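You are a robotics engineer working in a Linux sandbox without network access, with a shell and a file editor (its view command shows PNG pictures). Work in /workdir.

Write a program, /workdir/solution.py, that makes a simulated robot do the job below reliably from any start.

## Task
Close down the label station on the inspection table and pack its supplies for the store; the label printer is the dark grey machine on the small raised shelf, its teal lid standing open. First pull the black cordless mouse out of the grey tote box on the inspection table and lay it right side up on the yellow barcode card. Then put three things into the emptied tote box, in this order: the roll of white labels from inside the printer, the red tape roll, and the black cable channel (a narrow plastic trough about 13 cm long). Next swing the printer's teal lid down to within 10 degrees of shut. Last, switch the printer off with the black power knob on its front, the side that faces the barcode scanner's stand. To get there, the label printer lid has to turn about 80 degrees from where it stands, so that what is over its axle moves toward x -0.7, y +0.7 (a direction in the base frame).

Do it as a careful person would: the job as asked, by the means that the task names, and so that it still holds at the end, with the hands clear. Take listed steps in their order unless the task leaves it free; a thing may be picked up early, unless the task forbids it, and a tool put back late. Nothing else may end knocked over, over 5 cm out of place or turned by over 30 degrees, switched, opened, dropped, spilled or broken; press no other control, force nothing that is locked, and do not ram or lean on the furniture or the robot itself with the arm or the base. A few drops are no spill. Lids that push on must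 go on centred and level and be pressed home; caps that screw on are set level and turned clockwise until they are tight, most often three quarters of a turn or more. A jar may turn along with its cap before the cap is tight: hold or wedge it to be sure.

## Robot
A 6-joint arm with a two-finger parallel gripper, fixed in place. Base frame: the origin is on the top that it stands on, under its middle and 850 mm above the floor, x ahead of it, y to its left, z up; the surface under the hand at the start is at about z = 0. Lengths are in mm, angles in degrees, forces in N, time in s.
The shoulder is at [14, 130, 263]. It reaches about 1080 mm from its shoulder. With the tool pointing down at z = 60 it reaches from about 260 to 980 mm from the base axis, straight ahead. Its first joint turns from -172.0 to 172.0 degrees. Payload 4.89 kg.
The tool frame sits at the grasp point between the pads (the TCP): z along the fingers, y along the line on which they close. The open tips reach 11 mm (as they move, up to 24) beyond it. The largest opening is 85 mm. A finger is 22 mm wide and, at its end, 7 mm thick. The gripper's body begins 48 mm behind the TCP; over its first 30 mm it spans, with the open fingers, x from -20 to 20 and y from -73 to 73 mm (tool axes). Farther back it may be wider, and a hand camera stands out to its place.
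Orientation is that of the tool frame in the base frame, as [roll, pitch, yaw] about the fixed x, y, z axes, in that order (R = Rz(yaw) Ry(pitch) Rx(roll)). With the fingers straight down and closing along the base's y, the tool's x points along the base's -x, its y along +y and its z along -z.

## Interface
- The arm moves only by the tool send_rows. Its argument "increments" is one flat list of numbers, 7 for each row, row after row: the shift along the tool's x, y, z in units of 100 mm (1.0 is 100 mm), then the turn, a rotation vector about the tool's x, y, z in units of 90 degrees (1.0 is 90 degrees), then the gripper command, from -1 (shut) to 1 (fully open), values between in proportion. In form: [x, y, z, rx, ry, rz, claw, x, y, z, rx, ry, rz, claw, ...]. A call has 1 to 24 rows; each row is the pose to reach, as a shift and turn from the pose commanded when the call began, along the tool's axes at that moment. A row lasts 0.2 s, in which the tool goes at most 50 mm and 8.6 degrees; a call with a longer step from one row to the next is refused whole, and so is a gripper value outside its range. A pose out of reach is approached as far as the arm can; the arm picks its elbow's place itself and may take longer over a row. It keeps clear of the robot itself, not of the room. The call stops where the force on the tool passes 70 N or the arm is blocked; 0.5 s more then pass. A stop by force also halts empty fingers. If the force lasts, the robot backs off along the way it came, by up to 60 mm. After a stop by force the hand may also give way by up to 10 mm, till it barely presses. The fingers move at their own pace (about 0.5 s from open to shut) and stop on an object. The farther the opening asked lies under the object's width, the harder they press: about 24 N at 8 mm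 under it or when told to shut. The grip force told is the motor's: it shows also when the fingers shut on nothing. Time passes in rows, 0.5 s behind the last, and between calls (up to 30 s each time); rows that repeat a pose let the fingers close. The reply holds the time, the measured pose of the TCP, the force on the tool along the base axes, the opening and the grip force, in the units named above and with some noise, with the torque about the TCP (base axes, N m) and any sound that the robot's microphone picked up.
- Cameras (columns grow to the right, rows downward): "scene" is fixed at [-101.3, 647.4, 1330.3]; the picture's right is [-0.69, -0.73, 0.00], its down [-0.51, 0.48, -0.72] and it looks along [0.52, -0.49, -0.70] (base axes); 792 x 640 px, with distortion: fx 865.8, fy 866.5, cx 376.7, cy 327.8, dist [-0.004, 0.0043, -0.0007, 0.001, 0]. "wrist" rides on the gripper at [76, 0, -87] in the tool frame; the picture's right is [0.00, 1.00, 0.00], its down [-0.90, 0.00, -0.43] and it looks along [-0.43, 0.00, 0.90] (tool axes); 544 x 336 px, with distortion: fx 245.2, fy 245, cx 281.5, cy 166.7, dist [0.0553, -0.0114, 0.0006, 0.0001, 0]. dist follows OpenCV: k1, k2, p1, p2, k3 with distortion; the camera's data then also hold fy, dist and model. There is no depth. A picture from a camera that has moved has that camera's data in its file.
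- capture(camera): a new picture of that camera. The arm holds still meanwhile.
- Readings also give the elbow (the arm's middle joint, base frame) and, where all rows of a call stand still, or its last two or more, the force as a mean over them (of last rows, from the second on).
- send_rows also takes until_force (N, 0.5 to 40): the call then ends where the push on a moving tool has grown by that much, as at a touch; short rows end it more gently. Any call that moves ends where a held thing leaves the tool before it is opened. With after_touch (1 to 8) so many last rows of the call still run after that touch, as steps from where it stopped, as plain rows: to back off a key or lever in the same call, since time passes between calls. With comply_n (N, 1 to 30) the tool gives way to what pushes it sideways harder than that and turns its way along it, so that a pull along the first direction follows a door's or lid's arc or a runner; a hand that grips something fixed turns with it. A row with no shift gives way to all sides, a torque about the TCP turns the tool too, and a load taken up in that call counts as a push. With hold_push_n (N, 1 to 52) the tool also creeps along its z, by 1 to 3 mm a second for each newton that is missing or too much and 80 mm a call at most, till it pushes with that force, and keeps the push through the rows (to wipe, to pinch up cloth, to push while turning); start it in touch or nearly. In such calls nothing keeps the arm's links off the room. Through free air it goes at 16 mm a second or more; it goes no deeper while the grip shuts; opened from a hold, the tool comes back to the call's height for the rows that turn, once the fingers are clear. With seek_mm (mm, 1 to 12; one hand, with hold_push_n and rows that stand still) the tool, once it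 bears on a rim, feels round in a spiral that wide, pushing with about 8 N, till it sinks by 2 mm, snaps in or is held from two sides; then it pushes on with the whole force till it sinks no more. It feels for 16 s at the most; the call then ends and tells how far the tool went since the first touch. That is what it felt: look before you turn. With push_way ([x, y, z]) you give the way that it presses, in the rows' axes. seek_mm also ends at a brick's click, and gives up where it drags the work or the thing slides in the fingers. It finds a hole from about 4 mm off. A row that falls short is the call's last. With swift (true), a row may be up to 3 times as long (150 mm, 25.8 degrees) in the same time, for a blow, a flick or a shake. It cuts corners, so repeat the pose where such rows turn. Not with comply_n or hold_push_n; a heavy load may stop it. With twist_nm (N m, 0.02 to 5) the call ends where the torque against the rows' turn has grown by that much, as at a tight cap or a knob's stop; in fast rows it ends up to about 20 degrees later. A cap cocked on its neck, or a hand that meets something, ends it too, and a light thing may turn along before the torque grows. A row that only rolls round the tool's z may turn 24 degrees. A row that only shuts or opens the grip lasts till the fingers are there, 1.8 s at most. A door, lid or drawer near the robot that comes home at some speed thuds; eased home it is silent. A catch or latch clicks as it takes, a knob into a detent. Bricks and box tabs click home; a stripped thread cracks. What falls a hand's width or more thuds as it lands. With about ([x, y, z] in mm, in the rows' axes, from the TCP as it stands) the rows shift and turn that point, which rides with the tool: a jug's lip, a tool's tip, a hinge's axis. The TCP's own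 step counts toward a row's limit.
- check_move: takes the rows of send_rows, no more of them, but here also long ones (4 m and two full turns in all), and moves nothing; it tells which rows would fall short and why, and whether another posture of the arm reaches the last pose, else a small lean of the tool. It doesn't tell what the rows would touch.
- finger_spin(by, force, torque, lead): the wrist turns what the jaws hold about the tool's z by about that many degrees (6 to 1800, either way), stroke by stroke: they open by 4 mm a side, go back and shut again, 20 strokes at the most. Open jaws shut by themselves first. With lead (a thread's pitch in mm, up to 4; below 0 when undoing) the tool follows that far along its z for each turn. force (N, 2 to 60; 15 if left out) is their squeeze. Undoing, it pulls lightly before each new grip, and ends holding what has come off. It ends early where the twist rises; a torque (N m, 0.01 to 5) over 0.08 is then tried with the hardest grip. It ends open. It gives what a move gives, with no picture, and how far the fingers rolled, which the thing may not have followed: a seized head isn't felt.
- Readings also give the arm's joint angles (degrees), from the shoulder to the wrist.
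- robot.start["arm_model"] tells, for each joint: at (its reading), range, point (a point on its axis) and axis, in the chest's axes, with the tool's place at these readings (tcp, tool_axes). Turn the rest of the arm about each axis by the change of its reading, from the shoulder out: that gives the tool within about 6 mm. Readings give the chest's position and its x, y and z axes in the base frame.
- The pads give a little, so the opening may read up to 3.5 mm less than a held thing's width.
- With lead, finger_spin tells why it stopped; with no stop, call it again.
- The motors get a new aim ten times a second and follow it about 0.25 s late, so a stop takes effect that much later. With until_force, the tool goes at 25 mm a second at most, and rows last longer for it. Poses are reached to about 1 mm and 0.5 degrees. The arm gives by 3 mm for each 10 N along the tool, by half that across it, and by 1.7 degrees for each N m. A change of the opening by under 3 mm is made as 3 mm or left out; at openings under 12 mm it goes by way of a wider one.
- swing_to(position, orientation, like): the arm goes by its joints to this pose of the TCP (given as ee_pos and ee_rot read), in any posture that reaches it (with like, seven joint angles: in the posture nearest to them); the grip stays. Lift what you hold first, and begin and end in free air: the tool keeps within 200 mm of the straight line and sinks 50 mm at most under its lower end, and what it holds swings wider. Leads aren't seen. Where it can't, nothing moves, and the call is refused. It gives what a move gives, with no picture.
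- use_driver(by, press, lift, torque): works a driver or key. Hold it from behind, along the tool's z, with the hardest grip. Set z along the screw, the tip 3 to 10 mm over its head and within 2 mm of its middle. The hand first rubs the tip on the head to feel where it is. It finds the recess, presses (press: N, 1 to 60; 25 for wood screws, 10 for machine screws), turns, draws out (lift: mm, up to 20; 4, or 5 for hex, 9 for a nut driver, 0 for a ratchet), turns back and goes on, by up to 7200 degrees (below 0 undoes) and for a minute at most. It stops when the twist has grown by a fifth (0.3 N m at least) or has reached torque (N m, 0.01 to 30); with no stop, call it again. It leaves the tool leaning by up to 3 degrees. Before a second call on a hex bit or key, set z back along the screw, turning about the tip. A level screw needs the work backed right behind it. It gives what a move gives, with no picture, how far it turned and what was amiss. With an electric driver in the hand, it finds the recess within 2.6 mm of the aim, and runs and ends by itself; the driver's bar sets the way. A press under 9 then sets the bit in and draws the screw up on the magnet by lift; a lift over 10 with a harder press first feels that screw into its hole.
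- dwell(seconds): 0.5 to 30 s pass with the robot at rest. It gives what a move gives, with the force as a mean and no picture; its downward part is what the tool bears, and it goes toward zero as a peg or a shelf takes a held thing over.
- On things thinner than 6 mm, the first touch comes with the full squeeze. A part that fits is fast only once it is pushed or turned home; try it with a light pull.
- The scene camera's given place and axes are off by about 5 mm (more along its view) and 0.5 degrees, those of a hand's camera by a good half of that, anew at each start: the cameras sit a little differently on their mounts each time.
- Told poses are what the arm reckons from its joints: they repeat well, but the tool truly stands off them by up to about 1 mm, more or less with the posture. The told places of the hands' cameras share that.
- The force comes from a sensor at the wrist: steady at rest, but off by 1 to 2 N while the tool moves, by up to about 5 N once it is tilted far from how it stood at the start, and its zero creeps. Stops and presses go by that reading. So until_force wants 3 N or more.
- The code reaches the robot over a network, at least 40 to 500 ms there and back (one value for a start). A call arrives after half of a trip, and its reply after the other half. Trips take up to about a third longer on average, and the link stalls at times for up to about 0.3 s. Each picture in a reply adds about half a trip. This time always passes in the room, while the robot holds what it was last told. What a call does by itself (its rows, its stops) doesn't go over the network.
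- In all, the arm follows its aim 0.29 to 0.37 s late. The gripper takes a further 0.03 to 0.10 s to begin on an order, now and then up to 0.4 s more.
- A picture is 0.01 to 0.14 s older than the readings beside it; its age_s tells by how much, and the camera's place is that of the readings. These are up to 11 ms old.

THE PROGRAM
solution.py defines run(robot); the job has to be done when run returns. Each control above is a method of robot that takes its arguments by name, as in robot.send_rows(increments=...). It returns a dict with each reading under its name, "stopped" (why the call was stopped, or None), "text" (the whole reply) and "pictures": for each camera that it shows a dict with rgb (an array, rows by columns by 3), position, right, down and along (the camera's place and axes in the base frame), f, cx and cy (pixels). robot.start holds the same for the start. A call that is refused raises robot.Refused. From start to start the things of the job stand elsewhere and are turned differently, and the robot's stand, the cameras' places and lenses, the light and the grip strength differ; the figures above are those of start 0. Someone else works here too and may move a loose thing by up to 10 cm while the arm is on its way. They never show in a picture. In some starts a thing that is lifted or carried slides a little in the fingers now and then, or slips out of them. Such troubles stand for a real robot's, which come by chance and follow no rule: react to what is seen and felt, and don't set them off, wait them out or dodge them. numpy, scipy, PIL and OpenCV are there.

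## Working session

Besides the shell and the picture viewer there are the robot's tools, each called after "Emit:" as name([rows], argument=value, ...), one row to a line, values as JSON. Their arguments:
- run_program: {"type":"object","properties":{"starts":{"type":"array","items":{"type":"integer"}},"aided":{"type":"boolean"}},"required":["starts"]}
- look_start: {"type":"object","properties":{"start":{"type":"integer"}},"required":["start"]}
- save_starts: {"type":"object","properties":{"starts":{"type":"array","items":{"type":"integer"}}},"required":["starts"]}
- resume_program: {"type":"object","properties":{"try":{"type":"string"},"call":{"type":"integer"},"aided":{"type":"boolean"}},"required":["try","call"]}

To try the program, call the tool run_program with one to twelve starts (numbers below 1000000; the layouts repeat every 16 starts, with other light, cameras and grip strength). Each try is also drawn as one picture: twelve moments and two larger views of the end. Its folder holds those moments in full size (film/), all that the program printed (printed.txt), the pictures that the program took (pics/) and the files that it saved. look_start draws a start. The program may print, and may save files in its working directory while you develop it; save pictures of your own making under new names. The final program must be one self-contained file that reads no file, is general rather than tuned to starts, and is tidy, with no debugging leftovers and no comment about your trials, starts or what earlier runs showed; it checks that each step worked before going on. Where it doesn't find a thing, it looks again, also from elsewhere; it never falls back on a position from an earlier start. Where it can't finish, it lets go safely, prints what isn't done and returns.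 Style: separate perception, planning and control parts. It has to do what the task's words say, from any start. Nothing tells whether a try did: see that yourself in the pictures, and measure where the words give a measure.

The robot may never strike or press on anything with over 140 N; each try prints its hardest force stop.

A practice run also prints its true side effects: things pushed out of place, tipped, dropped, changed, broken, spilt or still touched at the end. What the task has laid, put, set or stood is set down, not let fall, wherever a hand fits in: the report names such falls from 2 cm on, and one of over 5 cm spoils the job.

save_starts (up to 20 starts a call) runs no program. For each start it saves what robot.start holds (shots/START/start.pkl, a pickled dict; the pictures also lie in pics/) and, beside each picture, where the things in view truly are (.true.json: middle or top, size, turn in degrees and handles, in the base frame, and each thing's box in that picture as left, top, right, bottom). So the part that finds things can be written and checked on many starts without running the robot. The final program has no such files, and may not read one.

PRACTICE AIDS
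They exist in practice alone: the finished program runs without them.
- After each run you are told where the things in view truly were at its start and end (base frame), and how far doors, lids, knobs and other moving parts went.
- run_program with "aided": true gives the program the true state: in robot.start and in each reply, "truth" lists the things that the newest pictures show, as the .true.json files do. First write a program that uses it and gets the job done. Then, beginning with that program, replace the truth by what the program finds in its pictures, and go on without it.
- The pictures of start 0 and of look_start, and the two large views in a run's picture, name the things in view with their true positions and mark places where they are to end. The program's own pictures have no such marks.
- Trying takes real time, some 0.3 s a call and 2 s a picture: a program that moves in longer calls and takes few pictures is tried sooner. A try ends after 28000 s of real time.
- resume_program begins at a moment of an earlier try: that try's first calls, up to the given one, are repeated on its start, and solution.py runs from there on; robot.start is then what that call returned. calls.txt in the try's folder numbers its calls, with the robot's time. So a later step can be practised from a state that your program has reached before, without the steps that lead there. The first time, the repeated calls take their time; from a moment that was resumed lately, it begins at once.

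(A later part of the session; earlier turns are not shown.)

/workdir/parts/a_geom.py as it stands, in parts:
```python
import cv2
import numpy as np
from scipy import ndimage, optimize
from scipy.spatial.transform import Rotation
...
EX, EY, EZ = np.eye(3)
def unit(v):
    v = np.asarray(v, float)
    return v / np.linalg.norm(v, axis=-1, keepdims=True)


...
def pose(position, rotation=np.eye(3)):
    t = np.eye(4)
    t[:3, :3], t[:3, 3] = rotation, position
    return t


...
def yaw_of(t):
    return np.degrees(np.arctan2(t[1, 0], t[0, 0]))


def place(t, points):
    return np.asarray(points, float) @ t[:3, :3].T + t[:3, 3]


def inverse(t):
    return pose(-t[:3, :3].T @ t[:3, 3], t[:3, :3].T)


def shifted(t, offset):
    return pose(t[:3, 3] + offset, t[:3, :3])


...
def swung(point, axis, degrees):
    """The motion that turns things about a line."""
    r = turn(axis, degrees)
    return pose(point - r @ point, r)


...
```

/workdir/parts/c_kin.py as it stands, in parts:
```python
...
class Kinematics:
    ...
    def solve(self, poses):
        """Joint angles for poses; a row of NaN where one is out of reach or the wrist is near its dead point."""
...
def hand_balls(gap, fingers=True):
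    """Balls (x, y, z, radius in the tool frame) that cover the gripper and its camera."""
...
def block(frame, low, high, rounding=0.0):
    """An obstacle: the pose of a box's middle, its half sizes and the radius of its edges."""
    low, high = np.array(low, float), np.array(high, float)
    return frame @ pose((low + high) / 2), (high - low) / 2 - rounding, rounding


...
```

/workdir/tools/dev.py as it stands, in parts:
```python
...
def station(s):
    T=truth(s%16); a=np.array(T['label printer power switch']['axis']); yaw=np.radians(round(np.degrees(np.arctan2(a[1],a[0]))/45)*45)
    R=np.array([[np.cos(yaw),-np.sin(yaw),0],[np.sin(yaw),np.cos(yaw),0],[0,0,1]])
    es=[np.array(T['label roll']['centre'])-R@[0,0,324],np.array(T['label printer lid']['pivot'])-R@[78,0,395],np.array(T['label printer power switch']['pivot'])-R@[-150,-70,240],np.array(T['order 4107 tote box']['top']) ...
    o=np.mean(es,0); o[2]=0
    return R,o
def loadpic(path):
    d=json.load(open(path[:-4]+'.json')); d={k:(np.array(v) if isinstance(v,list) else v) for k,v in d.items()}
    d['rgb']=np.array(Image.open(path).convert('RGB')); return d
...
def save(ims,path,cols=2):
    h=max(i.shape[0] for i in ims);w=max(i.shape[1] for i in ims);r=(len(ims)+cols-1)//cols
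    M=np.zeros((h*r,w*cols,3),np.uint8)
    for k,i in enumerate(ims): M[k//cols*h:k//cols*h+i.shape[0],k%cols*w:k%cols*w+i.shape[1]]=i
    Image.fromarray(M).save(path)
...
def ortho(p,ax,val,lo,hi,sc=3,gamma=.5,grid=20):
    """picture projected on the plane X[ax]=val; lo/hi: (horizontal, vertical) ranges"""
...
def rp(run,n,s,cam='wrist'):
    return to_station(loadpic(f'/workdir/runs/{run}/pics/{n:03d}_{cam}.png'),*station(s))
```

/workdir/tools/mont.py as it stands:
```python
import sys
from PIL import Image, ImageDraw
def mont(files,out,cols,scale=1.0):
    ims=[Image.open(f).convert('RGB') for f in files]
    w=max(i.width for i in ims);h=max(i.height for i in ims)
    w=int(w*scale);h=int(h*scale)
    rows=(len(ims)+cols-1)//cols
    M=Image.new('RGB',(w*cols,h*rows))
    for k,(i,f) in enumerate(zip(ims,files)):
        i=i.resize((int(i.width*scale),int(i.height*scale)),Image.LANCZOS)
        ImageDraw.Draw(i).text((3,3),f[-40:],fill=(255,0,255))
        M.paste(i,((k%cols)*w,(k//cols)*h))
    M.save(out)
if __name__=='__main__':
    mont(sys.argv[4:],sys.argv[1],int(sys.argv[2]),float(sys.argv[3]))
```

View /workdir/view/a.png

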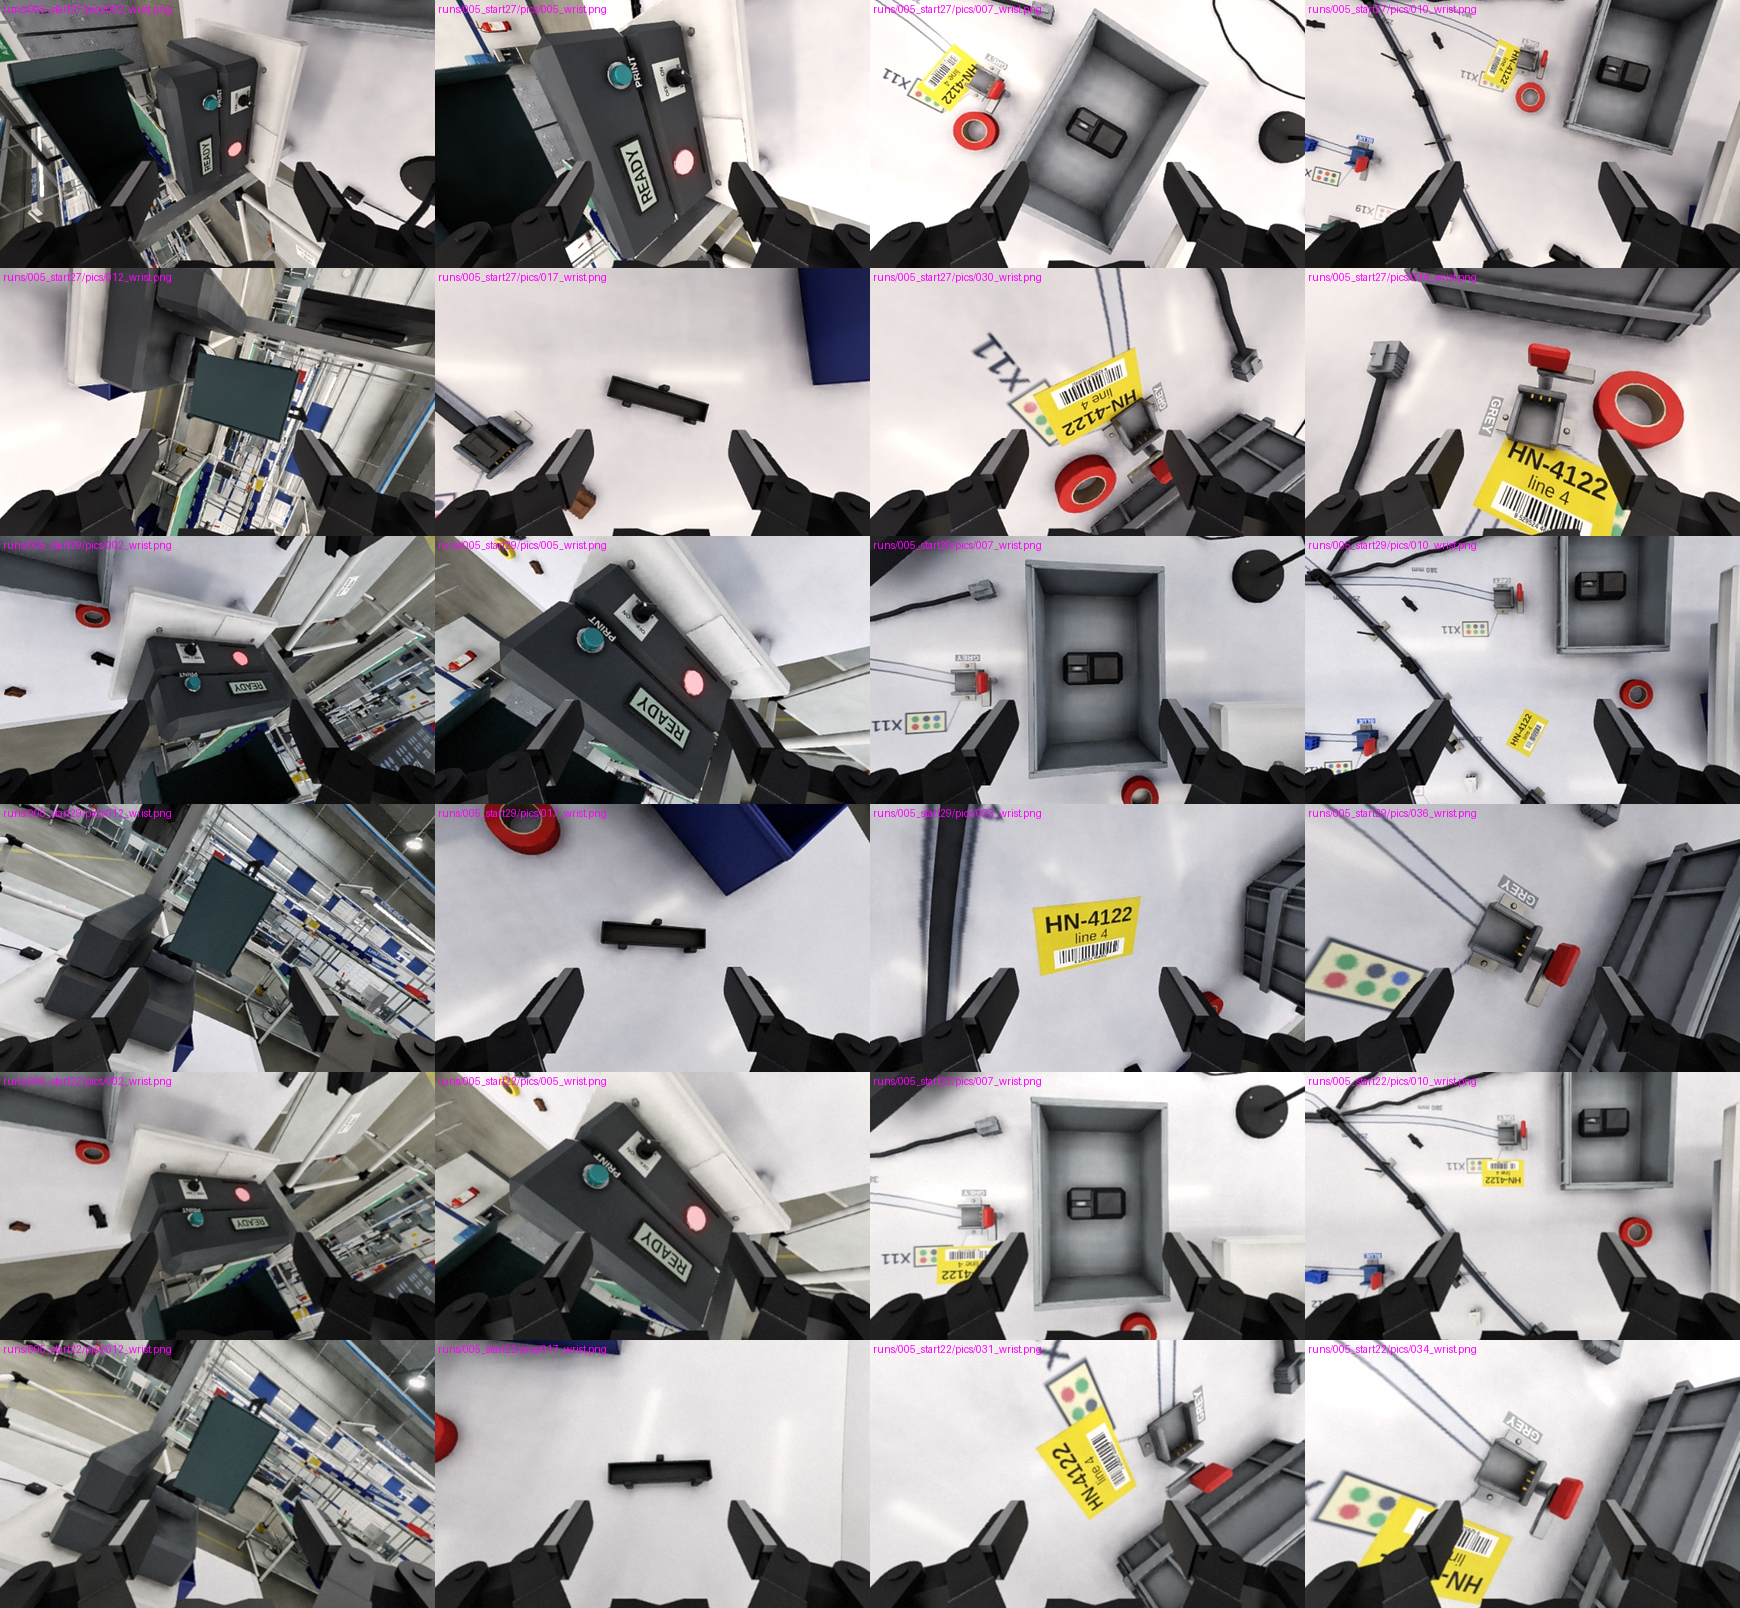

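```bash
cd /workdir; cat > /tmp/t.py <<'E'
import sys;sys.path.insert(0,'tools')
from dev import *
for s in range(16):
    R,o=station(s);y0=np.degrees(np.arctan2(R[1,0],R[0,0]));out=[]
    seen=set()
    for c in('scene','wrist'):
        for t in json.load(open(f'/workdir/shots/{s}/pics/000_{c}.true.json'))['things']:
            if t['name'] in('route card','tape roll','cable channel','cordless mouse','order 4107 tote box'):
                p=R.T@(np.array(t.get('centre',t.get('top')))-o);k=(t['name'][:5],round(p[0]),round(p[1]))
                if k in seen: continue
                seen.add(k);out.append(f"{t['name'][:5]}({p[0]:.0f},{p[1]:.0f},{((t.get('yaw',0)-y0+180)%360-180):.0f})")
    print(s,round(y0),(R.T@([60,0,0]-o)).round()[:2],' '.join(sorted(out)))
print(json.dumps(json.load(open('/workdir/shots/0/pics/000_scene.true.json')))[:2500])
E
python /tmp/t.py; cat runs/004_start0/pics/000_wrist.json
```

```text
0 -45 [-568. -623.] cordl(-260,-285,-180) order(-260,-285,-180) route(-83,-547,9) tape (-46,-381,-169)
1 0 [-500. -615.] cable(114,-241,119) cordl(-260,-285,-180) order(-260,-285,-180) route(-156,-609,-108) tape (36,-403,-55)
2 -90 [-510. -555.] cable(143,-242,-177) cordl(-260,-285,-180) order(-260,-285,-180) route(-15,-521,142) tape (-38,-243,-4)
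3 -45 [-568. -623.] cable(166,-256,-162) cordl(-260,-285,-180) order(-260,-285,-180) route(-17,-482,-67) tape (-35,-211,2)
4 -45 [-567. -523.] cable(157,-257,10) cordl(-260,-285,-180) order(-260,-285,-180) route(6,-445,69) tape (-137,-479,-56)
5 -45 [-518. -572.] cable(344,-247,-16) cordl(-260,-285,-180) order(-260,-285,-180) route(-160,-641,10) tape (152,-173,-145)
6 -45 [-568. -522.] cable(277,-177,-163) cordl(-260,-286,-180) order(-260,-286,-180) route(-154,-515,-91) tape (-11,-208,-114)
7 0 [-500. -665.] cable(277,-198,-87) cordl(-260,-285,-180) order(-260,-285,-180) route(-47,-542,30) tape (94,-351,-76)
8 -45 [-518. -572.] cable(144,-151,-136) cordl(-260,-285,-180) order(-260,-285,-180) route(-165,-519,28) tape (142,-287,146)
9 -90 [-560. -555.] cable(99,-329,-86) cordl(-260,-285,-180) order(-260,-285,-180) route(-113,-514,124) tape (18,-393,116)
10 -45 [-568. -623.] cable(99,-321,-94) cordl(-260,-285,-180) order(-260,-285,-180) route(-73,-522,42) tape (176,-222,7)
11 0 [-500. -665.] cable(197,-267,-106) cordl(-260,-285,-180) order(-260,-285,-180) route(-218,-554,-9) tape (-158,-472,4)
12 -45 [-568. -522.] cable(182,-190,-105) cordl(-260,-286,-180) order(-260,-286,-180) route(-81,-603,-177) tape (15,-273,-5)
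13 -45 [-568. -522.] cable(172,-136,-124) cordl(-260,-286,-180) order(-260,-286,-180) route(77,-453,150) tape (-15,-199,-14)
14 -45 [-518. -572.] cable(221,-197,-151) cordl(-260,-285,-180) order(-260,-285,-180) route(91,-398,-85) tape (46,-197,94)
15 -45 [-568. -522.] cable(247,-228,31) cordl(-260,-286,-180) order(-260,-286,-180) route(-72,-534,152) tape (4,-299,0)
{"time_s": 0.0, "things": [{"name": "cordless mouse", "centre": [516.0, 21.0, 21.0], "size": [60.0, 110.0, 34.0], "yaw": 135.0, "tilt": 0, "foot_top_z": [4.0, 38.0], "box": [362, 493, 425, 527]}, {"name": "route card", "centre": [456.0, -289.0, 0.0], "size": [100.0, 65.0, 1.0], "yaw": -36.0, "tilt": 0, "foot_top_z": [0.0, 1.0], "box": [508, 419, 553, 464]}, {"name": "label roll", "centre": [902.0, 39.0, 324.0], "size": [60.0, 77.0, 77.0], "yaw": -135.0, "tilt": 0, "foot_top_z": [285.0, 362.0], "box": [214, 258, 257, 293]}, {"name": "order 4107 tote box", "top": [516.0, 21.0, 4.0], "size": [272.0, 172.0], "yaw": 135.0}, {"name": "tape roll", "centre": [600.0, -198.0, 10.0], "size": [68.0, 68.0, 19.0], "yaw": 146.0, "tilt": 0, "foot_top_z": [0.0, 19.0], "box": [427, 405, 462, 437]}, {"name": "label printer lid", "centre": [927.0, 13.0, 493.0], "handles": [[929.0, 11.0, 584.0]], "moves": "turns", "axis": [0.71, 0.71, 0.0], "pivot": [957.0, -16.0, 395.0], "now": 85.0, "shut_open": [0.0, 85.0], "box": [146, 136, 317, 266]}, {"name": "label printer power switch", "centre": [738.0, 104.0, 240.0], "handles": [[733.0, 109.0, 240.0]], "moves": "turns", "axis": [0.71, -0.71, 0.0], "pivot": [746.0, 95.0, 240.0], "now": 90.0, "shut_open": [0.0, 90.0], "box": [262, 374, 277, 393]}]}
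{"position": [235.2, 230.1, 793.3], "right": [0.0001, 1.0, 0.0022], "down": [0.9024, -0.0011, 0.4308], "along": [0.4308, 0.0019, -0.9024], "f": 245.2, "cx": 281.5, "cy": 166.7, "fy": 245.0, "dist": [0.0553, -0.0114, 0.0006, 0.0001, 0], "model": "radial", "age_s": 0.02}
```

```bash
cd /workdir; cat > /tmp/t.py <<'E'
import sys;sys.path.insert(0,'tools')
from dev import *
ims=[]
p=rp('005_start29',5,29); ims.append(ortho(p,0,-151,(-150,190),(150,390),sc=2.6,gamma=.6))
p=rp('005_start29',7,29); ims.append(ortho(p,2,100,(-420,-395),(-100,-175),sc=2.4,gamma=.8))
p=rp('003_start1',4,1) if False else rp('005_start22',7,22); ims.append(ortho(p,2,25,(-330,-355),(-190,-215),sc=3.7,gamma=.45,grid=10))
p=rp('005_start29',36,29); ims.append(ortho(p,2,0,(-310,-570),(-150,-400),sc=3.1,gamma=.8,grid=10))
save(ims,'view/a.png',2)
E
python /tmp/t.py; ls runs/004_start0/pics/*wrist.png | xargs -n1 basename | tr '\n' ' '; ls runs/003_start1/pics/*wrist.png | xargs -n1 basename | tr '\n' ' '
```

```text
000_wrist.png 004_wrist.png 007_wrist.png 009_wrist.png 012_wrist.png 015_wrist.png 017_wrist.png 021_wrist.png 024_wrist.png 029_wrist.png 032_wrist.png 034_wrist.png 038_wrist.png 044_wrist.png 051_wrist.png 058_wrist.png 063_wrist.png 068_wrist.png 071_wrist.png 074_wrist.png 077_wrist.png 079_wrist.png 082_wrist.png 084_wrist.png 087_wrist.png 089_wrist.png 093_wrist.png 000_wrist.png 004_wrist.png 007_wrist.png 010_wrist.png 013_wrist.png 018_wrist.png 021_wrist.png 024_wrist.png 030_wrist.png 035_wrist.png 039_wrist.png 041_wrist.png 045_wrist.png 049_wrist.png 053_wrist.png 056_wrist.png 059_wrist.png 
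```

View /workdir/view/a.png

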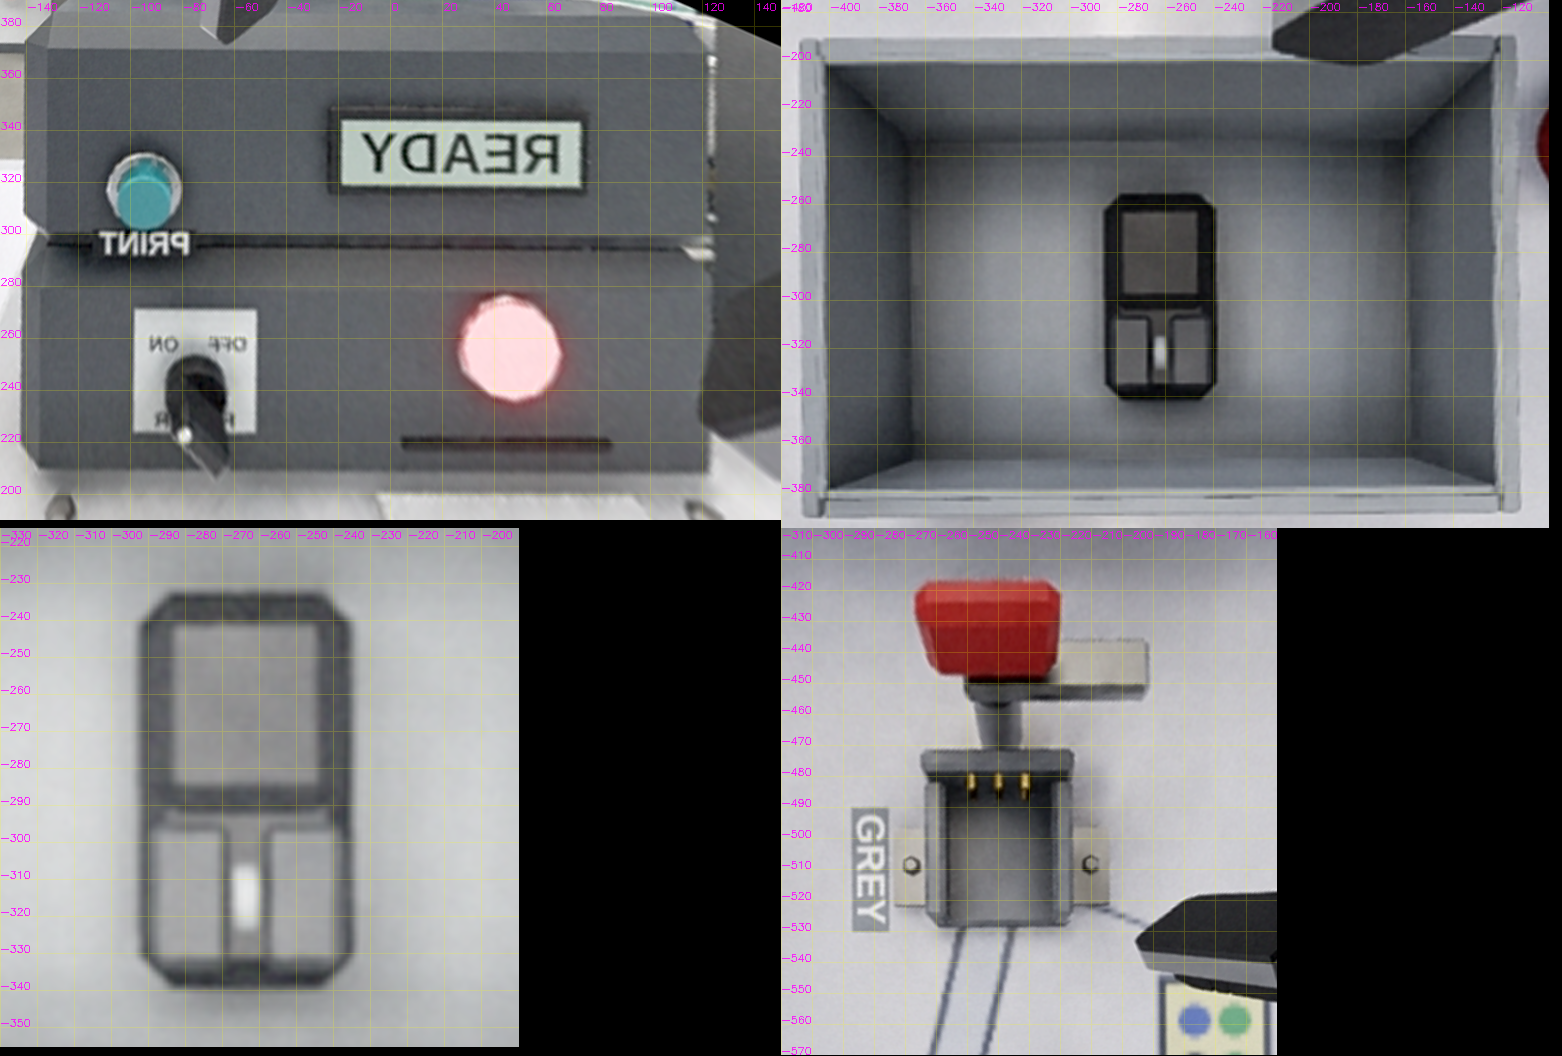

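```bash
cd /workdir; P=runs/004_start0/pics; python tools/mont.py view/a.png 3 0.9 $P/004_wrist.png $P/007_wrist.png $P/012_wrist.png $P/024_wrist.png $P/032_wrist.png $P/034_wrist.png $P/071_wrist.png $P/074_wrist.png $P/093_wrist.png
```

```text
(no output)
```

View /workdir/view/a.png

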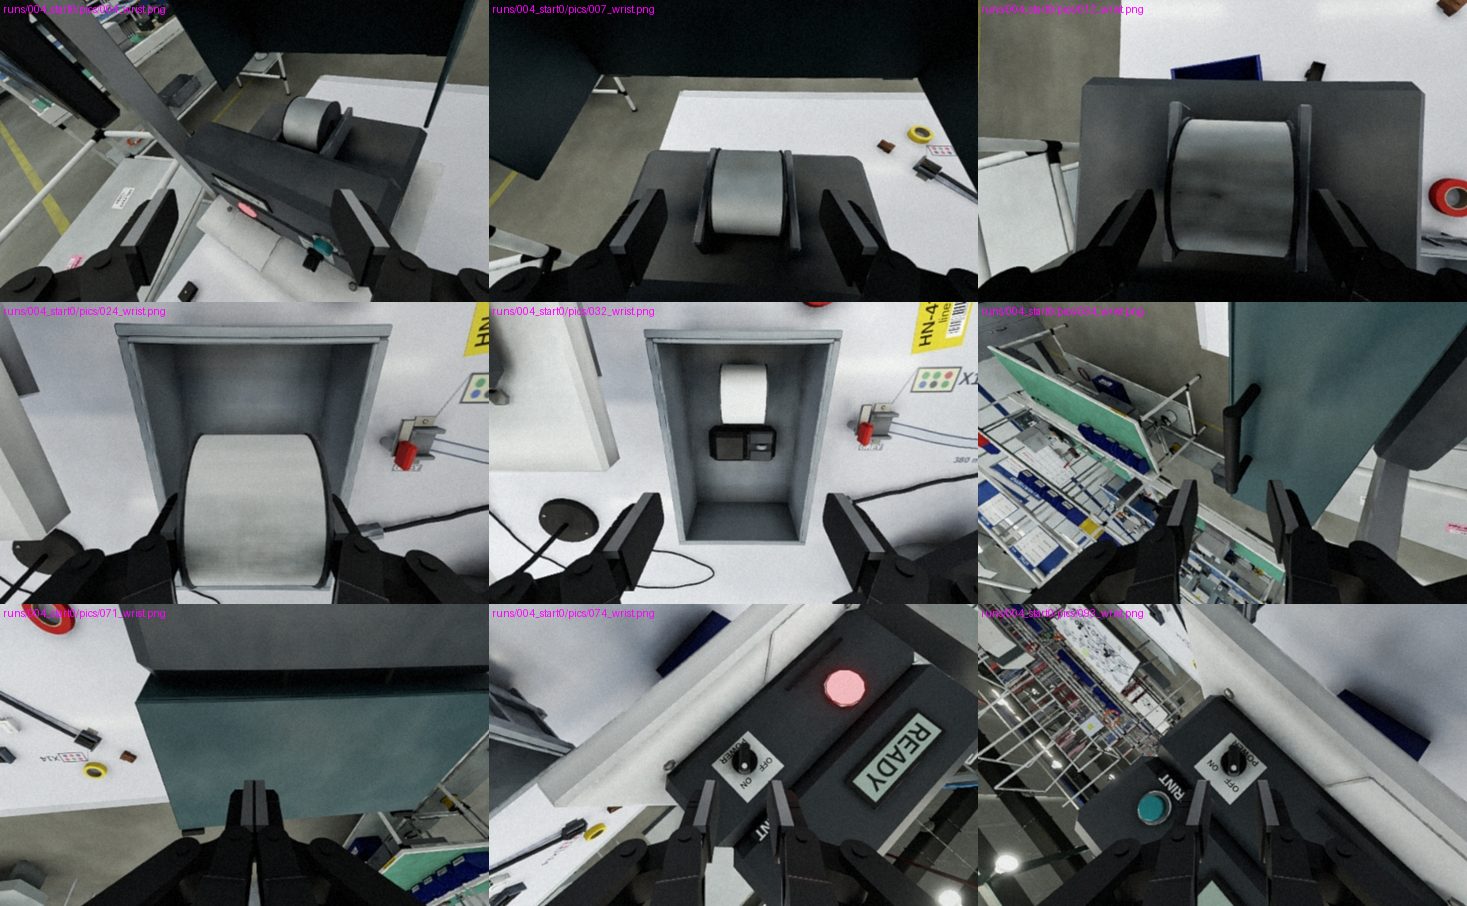

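```bash
cd /workdir; cat > parts/b_see.py <<'E'
# ======================================================================================
# Perception: pictures, edge models, and fitting the one to the other
# ======================================================================================

class Picture:
    """A camera picture with its geometry, its colour maps and the parts of it that are hidden."""

    COARSE = 4

    def __init__(self, data, mount=np.eye(4), robot_balls=np.zeros((0, 4))):
        axes = Rotation.from_matrix(np.column_stack([data["right"], data["down"], data["along"]])).as_matrix()
        self.camera = pose(data["position"], axes) @ mount
        self.focal, self.centre = np.array([data["f"], data.get("fy", data["f"])]), np.array([data["cx"], data["cy"]])
        self.dist = np.array(data.get("dist", np.zeros(5)), float)
        self.size = np.array(data["rgb"].shape[1::-1])
        self.maps = self._colour_maps(cv2.GaussianBlur(data["rgb"].astype(np.float32), (0, 0), 0.7))
        columns, rows = np.meshgrid(*[np.arange(0, n + self.COARSE, self.COARSE) for n in self.size])
        self.grid = self.rays(np.stack([columns, rows], axis=-1))
        self.depth = self.robot_depth = self._ball_depth(robot_balls)

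    @staticmethod
    def _colour_maps(rgb):
        level = rgb.mean(axis=2)
        r, g, b = np.moveaxis(rgb / np.median(rgb[level >= np.percentile(level, 80)], axis=0), 2, 0)
        maps = {"light": (r + g + b) / 3,
                "red": 1.8 * (r - np.maximum(g, b)) / (r + 0.15),
                "yellow": 1.8 * (np.minimum(r, g) - b) / (g + 0.2),
                "teal": 4.0 * (np.minimum(g, b) - r) / (g + 0.05)}
        return {name: np.clip(m, 0, 1.3 if name == "light" else 1) for name, m in maps.items()}

    @property
    def eye(self):
        return self.camera[:3, 3]

    def rays(self, pixels):
        flat = ((np.asarray(pixels, float) - self.centre) / self.focal).reshape(-1, 1, 2)
        flat = cv2.undistortPoints(flat, np.eye(3), self.dist)[:, 0]
        return unit(np.c_[flat, np.ones(len(flat))] @ self.camera[:3, :3].T).reshape(np.shape(pixels)[:-1] + (3,))

    def project(self, points):
        local = (points - self.eye) @ self.camera[:3, :3]
        x, y = (np.clip(local[..., k] / np.maximum(local[..., 2], 1e-3), -1.8, 1.8) for k in (0, 1))
        k1, k2, p1, p2, k3 = self.dist
        r2 = x * x + y * y
        gain = 1 + r2 * (k1 + r2 * (k2 + r2 * k3))
        bent = [x * gain + 2 * p1 * x * y + p2 * (r2 + 2 * x * x), y * gain + 2 * p2 * x * y + p1 * (r2 + 2 * y * y)]
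        return np.stack(bent, axis=-1) * self.focal + self.centre

    def sample(self, colour, points):
        pixels = self.project(points)
        return ndimage.map_coordinates(self.maps[colour], [pixels[..., 1], pixels[..., 0]], order=1, mode="nearest")

    def shows(self, points):
        pixels = self.project(points)
        inside = np.all((pixels > 3) & (pixels < self.size - 4), axis=-1)
        cells = np.rint(np.clip(pixels, 0, self.size - 1) / self.COARSE).astype(int)
        return inside & (np.linalg.norm(points - self.eye, axis=-1) < self.depth[cells[..., 1], cells[..., 0]] + 8)

    def screened(self, blocks):
        """From now on, whatever lies behind these blocks counts as hidden."""
        self.depth = np.minimum(self.robot_depth, distance_to_blocks(self.eye, self.grid, blocks))
        return self

    def _ball_depth(self, balls):
        depth = np.full(self.grid.shape[:2], np.inf)
        for centre, radius in zip(balls[:, :3] - self.eye, balls[:, 3] + 2):
            if np.linalg.norm(centre) > radius + 15:
                along = self.grid @ centre
                met = (along > 0) & (centre @ centre - along ** 2 < radius ** 2)
                depth[met] = np.minimum(depth[met], along[met] - radius)
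        return depth


def distance_to_blocks(origin, rays, blocks):
    """How far rays from one point run until they meet a block."""
    least = np.full(rays.shape[:-1], np.inf)
    for frame, half, rounding in blocks:
        start, way = place(inverse(frame), origin), rays @ frame[:3, :3] + 1e-9
        a, b = (-half - rounding - start) / way, (half + rounding - start) / way
        near, far = np.minimum(a, b).max(axis=-1), np.maximum(a, b).min(axis=-1)
        least = np.where((near < far) & (near > 0), np.minimum(least, near), least)
    return least


def rectangle(length, width, chamfer=0.0):
    x, y, c = length / 2, width / 2, chamfer
    corners = [(x, c - y), (x, y - c), (x - c, y), (c - x, y), (-x, y - c), (-x, c - y), (c - x, -y), (x - c, -y)]
    return np.array(corners if chamfer else corners[::2], float)


def circle(radius, corners=16):
    angles = 2 * np.pi * np.arange(corners) / corners
    return radius * np.column_stack([np.cos(angles), np.sin(angles)])


class Edges:
    """Points on the edges of a model, each with the normals of the two faces that meet there.

    A point of a mark is seen while its first face is; any other only where it lies on the silhouette.
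    Its sign is 1 where the inside is higher in the colour map than the outside, and -1 where it is lower.
    """

    def __init__(self, rows):
        self.rows = np.array(rows, float)
        self.point, self.first, self.second = self.rows[:, 0:3], self.rows[:, 3:6], self.rows[:, 6:9]
        self.is_mark, self.sign = self.rows[:, 9] > 0, self.rows[:, 10]

    def __add__(self, other):
        return Edges(np.vstack([self.rows, other.rows]))

    def moved(self, t):
        turned = [normal @ t[:3, :3].T for normal in (self.first, self.second)]
        return Edges(np.column_stack([place(t, self.point), *turned, self.rows[:, 9:]]))

    def thinned(self, count):
        return Edges(self.rows[np.unique(np.linspace(0, len(self.rows) - 1, count).astype(int))])

    @staticmethod
    def _round(corners, step):
        for a, b in zip(corners, np.roll(corners, -1, axis=0)):
            n = max(1, round(np.linalg.norm(b - a) / step))
            for s in (np.arange(n) + 0.5) / n:
                yield a + s * (b - a), np.cross(unit([*(b - a), 0]), EZ)

    @classmethod
    def mark(cls, corners, height, sign, step=5.0):
        return cls([[*p, height, *EZ, *out, 1, sign] for p, out in cls._round(corners, step)])

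    @classmethod
    def prism(cls, corners, low, high, sign, step=6.0):
        rows = [[*p, z, *face, *out, 0, sign] for z, face in ((low, -EZ), (high, EZ))
                for p, out in cls._round(corners, step)]
        sides = np.array([out for _, out in cls._round(corners, np.inf)])
        heights = np.arange(low + step, high - step / 2, step)
        return cls(rows + [[*p, z, *a, *b, 0, sign] for p, a, b in zip(corners, np.roll(sides, 1, axis=0), sides)
                           for z in heights])

    def seen_from(self, eye, poses):
        """For each pose: the points, the way across each edge to its higher side, and which points are edges."""
        rotations = poses[:, :3, :3].transpose(0, 2, 1)
        points = self.point @ rotations + poses[:, None, :3, 3]
        view = unit((eye - poses[:, None, :3, 3]) @ poses[:, :3, :3] - self.point)
        a, b = np.sum(view * self.first, axis=-1), np.sum(view * self.second, axis=-1)
        outward = unit((a[..., None] * self.second - b[..., None] * self.first) * np.sign(a)[..., None] + 1e-9)
        return points, -self.sign[:, None] * outward @ rotations, np.where(self.is_mark, a > 0.2, a * b < 0)


def step_strength(colour, high, low):
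    return np.clip((high - low) / (high + (0.08 if colour == "light" else 0.3)) / 0.45, -1, 1)


def contrast(picture, edges, colour, poses, reach):
    """For each pose: how well the picture shows the model's edges, from 0 to 1, with a leeway of reach."""
    scores = []
    for batch in np.array_split(poses, 1 + len(poses) // 2000):
        points, across, active = edges.seen_from(picture.eye, batch)
        shown = active & picture.shows(points)
        strength = np.zeros(shown.shape)
        points, across = points[shown], reach * across[shown]
        strength[shown] = step_strength(colour, *(picture.sample(colour, points + s * across) for s in (1, -1)))
        scores.append(strength.sum(axis=1) / np.maximum(shown.sum(axis=1), 0.7 * active.sum(axis=1) + 1))
    return np.concatenate(scores)


Matches = namedtuple("Matches", "point across offset strength pixel share")


def match_edges(picture, edges, colour, where, reach):
    """Looks across each visible edge of a model, up to reach mm, for the step in the picture that belongs to it."""
    points, across, active = (v[0] for v in edges.seen_from(picture.eye, where[None]))
    shown = active & picture.shows(points)
    points, across = points[shown], across[shown]
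    pixel = np.linalg.norm(points - picture.eye, axis=1) / picture.focal[0]
    spacing = np.maximum(pixel / 2, reach / 16)
    offsets = np.arange(-24, 25) * spacing[:, None]
    profile = picture.sample(colour, points[:, None] + offsets[..., None] * across[:, None])
    slope = np.gradient(profile, axis=1)
    limit = np.maximum(reach, 2.5 * pixel)[:, None]
    k = 4 + np.argmax((slope * np.maximum(1 - (offsets / limit) ** 2 / 2, 0) * (np.abs(offsets) <= limit))[:, 4:-4], axis=1)
    n = np.arange(len(k))
    before, peak, after = slope[n, k - 1], slope[n, k], slope[n, k + 1]
    between = np.clip((after - before) / np.maximum(2 * (2 * peak - before - after), 1e-6), -0.5, 0.5)
    strength = np.maximum(step_strength(colour, profile[n, k + 4], profile[n, k - 4]), 0)
    return Matches(points, across, offsets[n, k] + between * spacing, strength, pixel, shown.sum() / max(active.sum(), 1))


def support(matches):
    """The share of a model's visible edges that the picture bears out, in the way round where it is least."""
    if len(matches.point) < 8:
        return 0.0
    good = np.minimum(2 * matches.strength, 1) * (np.abs(matches.offset) < 1.5 + 1.2 * matches.pixel)
    ways = unit(matches.across[:, :2] + 1e-9) @ circle(1, 8).T > 0.8
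    return float(np.mean([good.mean(), min([good[way].mean() for way in ways.T if way.sum() >= 3] + [1])]))


def adjust(pictures, models, poses, reaches=(10, 6, 3, 2), mount_spread=None):
    """Slides and turns models (edges, colour) until they lie on their edges in all the pictures.

    With mount_spread (mm, degrees), the camera's place on its mount is fitted too, and the pictures are
    corrected by it. Returns the poses and that correction.
    """
    poses, mount = list(poses), np.eye(4)
    count = 3 * len(models)
    spread = np.r_[np.tile([300, 300, 2], len(models)), [1e-6] * 6]
    if mount_spread:
        spread[count:] = np.repeat([mount_spread[0], np.radians(mount_spread[1])], 3)
    total = np.zeros(count + 6)
    for reach in reaches:
        slopes, offsets, weights, pixels = [], [], [], []
        for k, (edges, colour) in enumerate(models):
            for picture in pictures:
                m = match_edges(picture, edges, colour, poses[k], reach)
                slope = np.zeros((len(m.point), count + 6))
                slope[:, 3 * k:3 * k + 3] = np.c_[m.across[:, :2], np.cross(m.point - poses[k][:3, 3], m.across)[:, 2]]
                slope[:, count:] = -np.c_[m.across @ picture.camera[:3, :3],
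                                          np.cross(m.point - picture.eye, m.across) @ picture.camera[:3, :3]]
                for collected, values in zip((slopes, offsets, weights, pixels), (slope, m.offset, m.strength, m.pixel)):
                    collected.append(values)
        slopes, offsets, weights, pixels = (np.concatenate(v) for v in (slopes, offsets, weights, pixels))
        step = np.zeros(count + 6)
        for _ in range(6):
            w = weights / pixels ** 2 / (1 + ((offsets - slopes @ step) / np.maximum(pixels, reach / 4)) ** 2)
            step = np.linalg.solve((slopes.T * w) @ slopes + np.diag(spread ** -2.0),
                                   (slopes.T * w) @ offsets - total / spread ** 2)
        total += step
        for k, (x, y, angle) in enumerate(step[:count].reshape(-1, 3)):
            poses[k] = shifted(swung(poses[k][:3, 3], EZ, np.degrees(angle)) @ poses[k], (x, y, 0))
        if mount_spread:
            change = pose(step[count:count + 3], Rotation.from_rotvec(step[count + 3:]).as_matrix())
            mount = mount @ change
            for picture in pictures:
                picture.camera = picture.camera @ change
    return poses, mount


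E
sed -i 's/^import cv2$/from collections import namedtuple\n\nimport cv2/; s/from scipy import ndimage, optimize/from scipy import ndimage/' parts/a_geom.py
cat > tools/lib.py <<'E'
import sys,glob,json,os;sys.path.insert(0,'/workdir/tools')
import dev,numpy as np,cv2
for f in sorted(glob.glob('/workdir/parts/[a-z]_*.py')): exec(compile(open(f).read(),f,'exec'),globals())
def Sof(s):
    R,o=dev.station(s);return pose(o,R)
def tool_of(d):
    # tool pose from told wrist camera
    R=Rotation.from_matrix(np.column_stack([d['right'],d['down'],d['along']])).as_matrix()
    a=np.radians(25.5);C=pose((76,0,-87),np.column_stack([EY,[-np.cos(a),0,-np.sin(a)],[-np.sin(a),0,np.cos(a)]]))
    return pose(d['position'],R)@inverse(C)
def wpic(path,gap=85,mount=np.eye(4)):
    d=dev.loadpic(path);b=hand_balls(gap);b[:,:3]=place(tool_of(d),b[:,:3]);p=Picture(d,mount,b);p.rgb=d['rgb'];p.path=path;return p
def draw(p,items,sc=2,gamma=.6):
    im=cv2.resize((255*(p.rgb/255.)**gamma).astype(np.uint8),None,fx=sc,fy=sc,interpolation=cv2.INTER_CUBIC)
    for edges,colour,T in items:
        m=match_edges(p,edges,colour,T,2)
        for uv,o,s,px in zip(p.project(m.point),m.offset,m.strength,m.pixel):
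            cv2.circle(im,tuple((((uv+.5)*sc-.5)*16).astype(int).tolist()),20,(0,255,0) if s>.3 and abs(o)<1.5+1.2*px else (255,0,255),-1,cv2.LINE_AA,4)
    return im
E
cat > /tmp/t.py <<'E'
import sys;sys.path.insert(0,'/workdir/tools')
from lib import *
from scipy import optimize
FRONT=pose((0,0,0),np.column_stack([-EY,EZ,-EX]))  # x=-v, y=z, z=-u
def model(x):
    pv,pz,pw,ph,pu, dv,dz,dw,dh,du, lv,lz,lr,lu=x
    return (Edges.mark(rectangle(pw,ph)+(-pv,pz),-pu,1)+Edges.mark(rectangle(dw,dh)+(-dv,dz),-du,1)+Edges.prism(circle(lr,12)+(-lv,lz),150,-lu,1,10)).moved(FRONT)
x0=np.array([-70,244,48,48,-150.5, 30,329,92,26,-153, 50,255,19,-156.])
sets={('005_start16',16):[2,5],('005_start27',27):[2,5],('005_start29',29):[2,5],('005_start22',22):[2,5],('004_start0',0):[4,74,77],('003_start1',1):[21,24,30,35,39,41]}
data=[]
for (run,s),ns in sets.items():
    S=Sof(s);ps=[wpic(f'/workdir/runs/{run}/pics/{n:03d}_wrist.png',28 if n>70 else 85) for n in ns]
    E=model(x0)
    (T0,),_=adjust(ps,[(E,'light')],[S],(12,8,4,2,2))
    sup=[round(support(match_edges(p,E,'light',T0,2)),2) for p in ps]
    (T,),M=adjust(ps,[(E,'light')],[T0],(6,4,3,2,2),(2.5,.3))
    e0=inverse(S)@T0;e=inverse(S)@T
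    print(run,'plain',(place(e0,[-150,-70,240])-[-150,-70,240]).round(1),round(yaw_of(e0),2),sup,'cal',(place(e,[-150,-70,240])-[-150,-70,240]).round(1),round(yaw_of(e),2),M[:3,3].round(1),np.degrees(Rotation.from_matrix(M[:3,:3]).as_rotvec()).round(2),[round(support(match_edges(p,E,'light',T,2)),2) for p in ps],[round(np.median(abs(match_edges(p,E,'light',T,2).offset)),2) for p in ps])
    data.append((ps,T))
dev.save([draw(p,[(E,'light',T)],1) for ps,T in data[-2:] for p in ps],'view/a.png',3)
E
python /tmp/t.py
```

```text
005_start16 plain [ 0.4  2.2 -0. ] -0.12 [0.98, 0.96] cal [ 3.3  1.6 -0. ] -0.45 [-2.  -0.1 -0.7] [-0.07 -0.06  0.16] [0.98, 0.96] [np.float64(0.22), np.float64(0.36)]
005_start27 plain [-2.9 -3.2 -0. ] -0.81 [0.96, 0.95] cal [-0. -2. -0.] -1.16 [-2.   0.3 -1.3] [-0.06  0.    0.19] [0.96, 0.95] [np.float64(0.38), np.float64(0.46)]
005_start29 plain [ 1.1 -4.6 -0. ] 0.41 [0.88, 0.66] cal [-1.4  0.7 -0. ] -0.69 [4.3 0.3 2.3] [-0.24  0.21  0.43] [0.96, 0.96] [np.float64(0.51), np.float64(0.54)]
005_start22 plain [-4.2 -1.8  0. ] 0.09 [0.95, 0.92] cal [ 0.9  0.9 -0. ] -0.61 [0.3 2.2 0.3] [-0.26 -0.12  0.29] [0.94, 0.96] [np.float64(0.32), np.float64(0.41)]
004_start0 plain [-2.  -0.9  0. ] 0.33 [1.0, 0.66, 0.69] cal [ 0.8  0.8 -0. ] 0.21 [-1.1 -2.4  5.1] [-0.02 -0.03 -0.41] [1.0, 0.97, 1.0] [np.float64(0.57), np.float64(0.51), np.float64(0.79)]
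003_start1 plain [ 0.1  0.4 -0. ] -0.82 [1.0, 0.96, 0.95, 0.92, 0.8, 0.03] cal [ 0.9  0.8 -0. ] -0.14 [ 0.1 -1.4  0.2] [-0.47 -0.09 -0.39] [1.0, 0.97, 0.93, 0.91, 0.88, 0.07] [np.float64(0.18), np.float64(0.32), np.float64(0.4), np.float64(0.37), np.float64(0.35), np.float64(3.37)]
```

```bash
cd /workdir; cat >> tools/lib.py <<'E'
def bundle(model,x0,sx,groups,colour='light',iters=(8,5,3,2,2,2),sm=(2.5,.3),sp=(.5,.05),fixed=None):
    """groups: list of (pictures, true pose); returns x, per group (pose error, mount)"""
    x=np.array(x0,float);n=len(x);G=len(groups);tot=np.zeros(n+9*G);T=[g[1].copy() for g in groups]
    spread=np.r_[sx,np.tile([sp[0],sp[0],np.radians(sp[1])]+[sm[0]]*3+[np.radians(sm[1])]*3,G)]
    for reach in iters:
        E=model(x);dE=[(model(x+1e-4*np.eye(n)[i]).point-E.point)/1e-4 for i in range(n)];J=[];r=[];W=[];PX=[]
        for g,(ps,_) in enumerate(groups):
            for p in ps:
                pts,ac,act=(v[0] for v in E.seen_from(p.eye,T[g][None]));sh=act&p.shows(pts);m=match_edges(p,E,colour,T[g],reach)
                j=np.zeros((sh.sum(),n+9*G))
                for i in range(n): j[:,i]=np.sum(dE[i][sh]@T[g][:3,:3].T*m.across,axis=1)
                o=n+9*g;j[:,o:o+3]=np.c_[m.across[:,:2],np.cross(m.point-T[g][:3,3],m.across)[:,2]]
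                j[:,o+3:o+9]=-np.c_[m.across@p.camera[:3,:3],np.cross(m.point-p.eye,m.across)@p.camera[:3,:3]]
                J.append(j);r.append(m.offset);W.append(m.strength);PX.append(m.pixel)
        J,r,W,PX=map(np.concatenate,(J,r,W,PX));st=np.zeros(len(tot))
        for _ in range(6):
            w=W/PX**2/(1+((r-J@st)/np.maximum(PX,reach/4))**2);H=(J.T*w)@J+np.diag(spread**-2.);st=np.linalg.solve(H,(J.T*w)@r-tot/spread**2)
        tot+=st;x+=st[:n]
        for g,(ps,_) in enumerate(groups):
            s=st[n+9*g:n+9*g+9];T[g]=shifted(swung(T[g][:3,3],EZ,np.degrees(s[2]))@T[g],(s[0],s[1],0));c=pose(s[3:6],Rotation.from_rotvec(s[6:]).as_matrix())
            for p in ps: p.camera=p.camera@c
    print('median px',np.median(abs(r/PX)).round(2),'x',x.round(1).tolist(),'sd',np.sqrt(np.diag(np.linalg.inv(H))[:n]).round(1).tolist())
    out=tot[n:].reshape(G,9).copy();out[:,[2,6,7,8]]=np.degrees(out[:,[2,6,7,8]]);return x,out,T
np.set_printoptions(suppress=True,linewidth=200,legacy='1.25')
E
cat > /tmp/t.py <<'E'
import sys;sys.path.insert(0,'/workdir/tools')
from lib import *
FRONT=pose((0,0,0),np.column_stack([-EY,EZ,-EX]))  # x=-v, y=z, z=-u
def model(x):
    pv,pz,pw,ph,pu, dv,dz,dw,dh,du, lv,lz,lr,lu,tl,tw,th,bl,bw=x
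    panel=(Edges.mark(rectangle(pw,ph)+(-pv,pz),-pu,1)+Edges.mark(rectangle(dw,dh)+(-dv,dz),-du,1)+Edges.prism(circle(lr,12)+(-lv,lz),150,-lu,1,10)).moved(FRONT)
    return panel+Edges.mark(rectangle(tl,tw)+(-260,-285),th,-1,9)
x0=np.array([-70.1,244.1,48.2,48.2,-150.5, 30,329,91,26,-153, 50,255,19,-156.,298,198,100,0,0])
sets={('005_start16',16):[2,5,7],('005_start27',27):[2,5,7],('005_start29',29):[2,5,7],('005_start22',22):[2,5,7],('004_start0',0):[4,32,74,77],('003_start1',1):[4,7,21,24,30,35,39]}
G=[([wpic(f'/workdir/runs/{run}/pics/{n:03d}_wrist.png',28 if n>70 else 85) for n in ns],Sof(s)) for (run,s),ns in sets.items()]
for ps,S in G:
    for p in ps:
        if S is not None: p.screened([block(S,(-227,-177,179),(84,167,201)),block(S,(-145,-138,200),(79,138,380))])
x,o,T=bundle(model,x0,[3]*19,G);print(o.round(2))
dev.save([draw(p,[(model(x),'light',t)],1) for (ps,_),t in list(zip(G,T))[2:5:2] for p in ps][:6],'view/a.png',3)
E
python /tmp/t.py
```

```text
median px 0.15 x [-69.9, 244.0, 47.6, 47.8, -150.1, 30.3, 330.3, 91.0, 24.8, -153.2, 50.4, 255.2, 17.9, -154.4, 300.9, 200.8, 95.9, 0.0, 0.0] sd [0.2, 0.1, 0.2, 0.2, 0.2, 0.3, 0.2, 0.3, 0.1, 0.2, 0.4, 0.2, 0.2, 0.5, 0.7, 0.5, 0.6, 3.0, 3.0]
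[[ 0.16 -0.08  0.   -1.12 -0.42 -4.41  0.04 -0.02  0.15]
 [-0.81 -0.51  0.02 -0.39  2.11 -2.81 -0.15 -0.16 -0.25]
 [ 0.24  0.15  0.01  3.4   0.27  2.68 -0.39  0.21  0.31]
 [-0.23  0.    0.03  0.46  2.04 -1.85 -0.24 -0.14  0.16]
 [ 0.36  0.28 -0.01 -0.75 -2.39  4.11 -0.03 -0.02 -0.2 ]
 [ 0.17  0.27 -0.01 -0.05 -1.07 -2.08 -0.41 -0.06 -0.23]]
```

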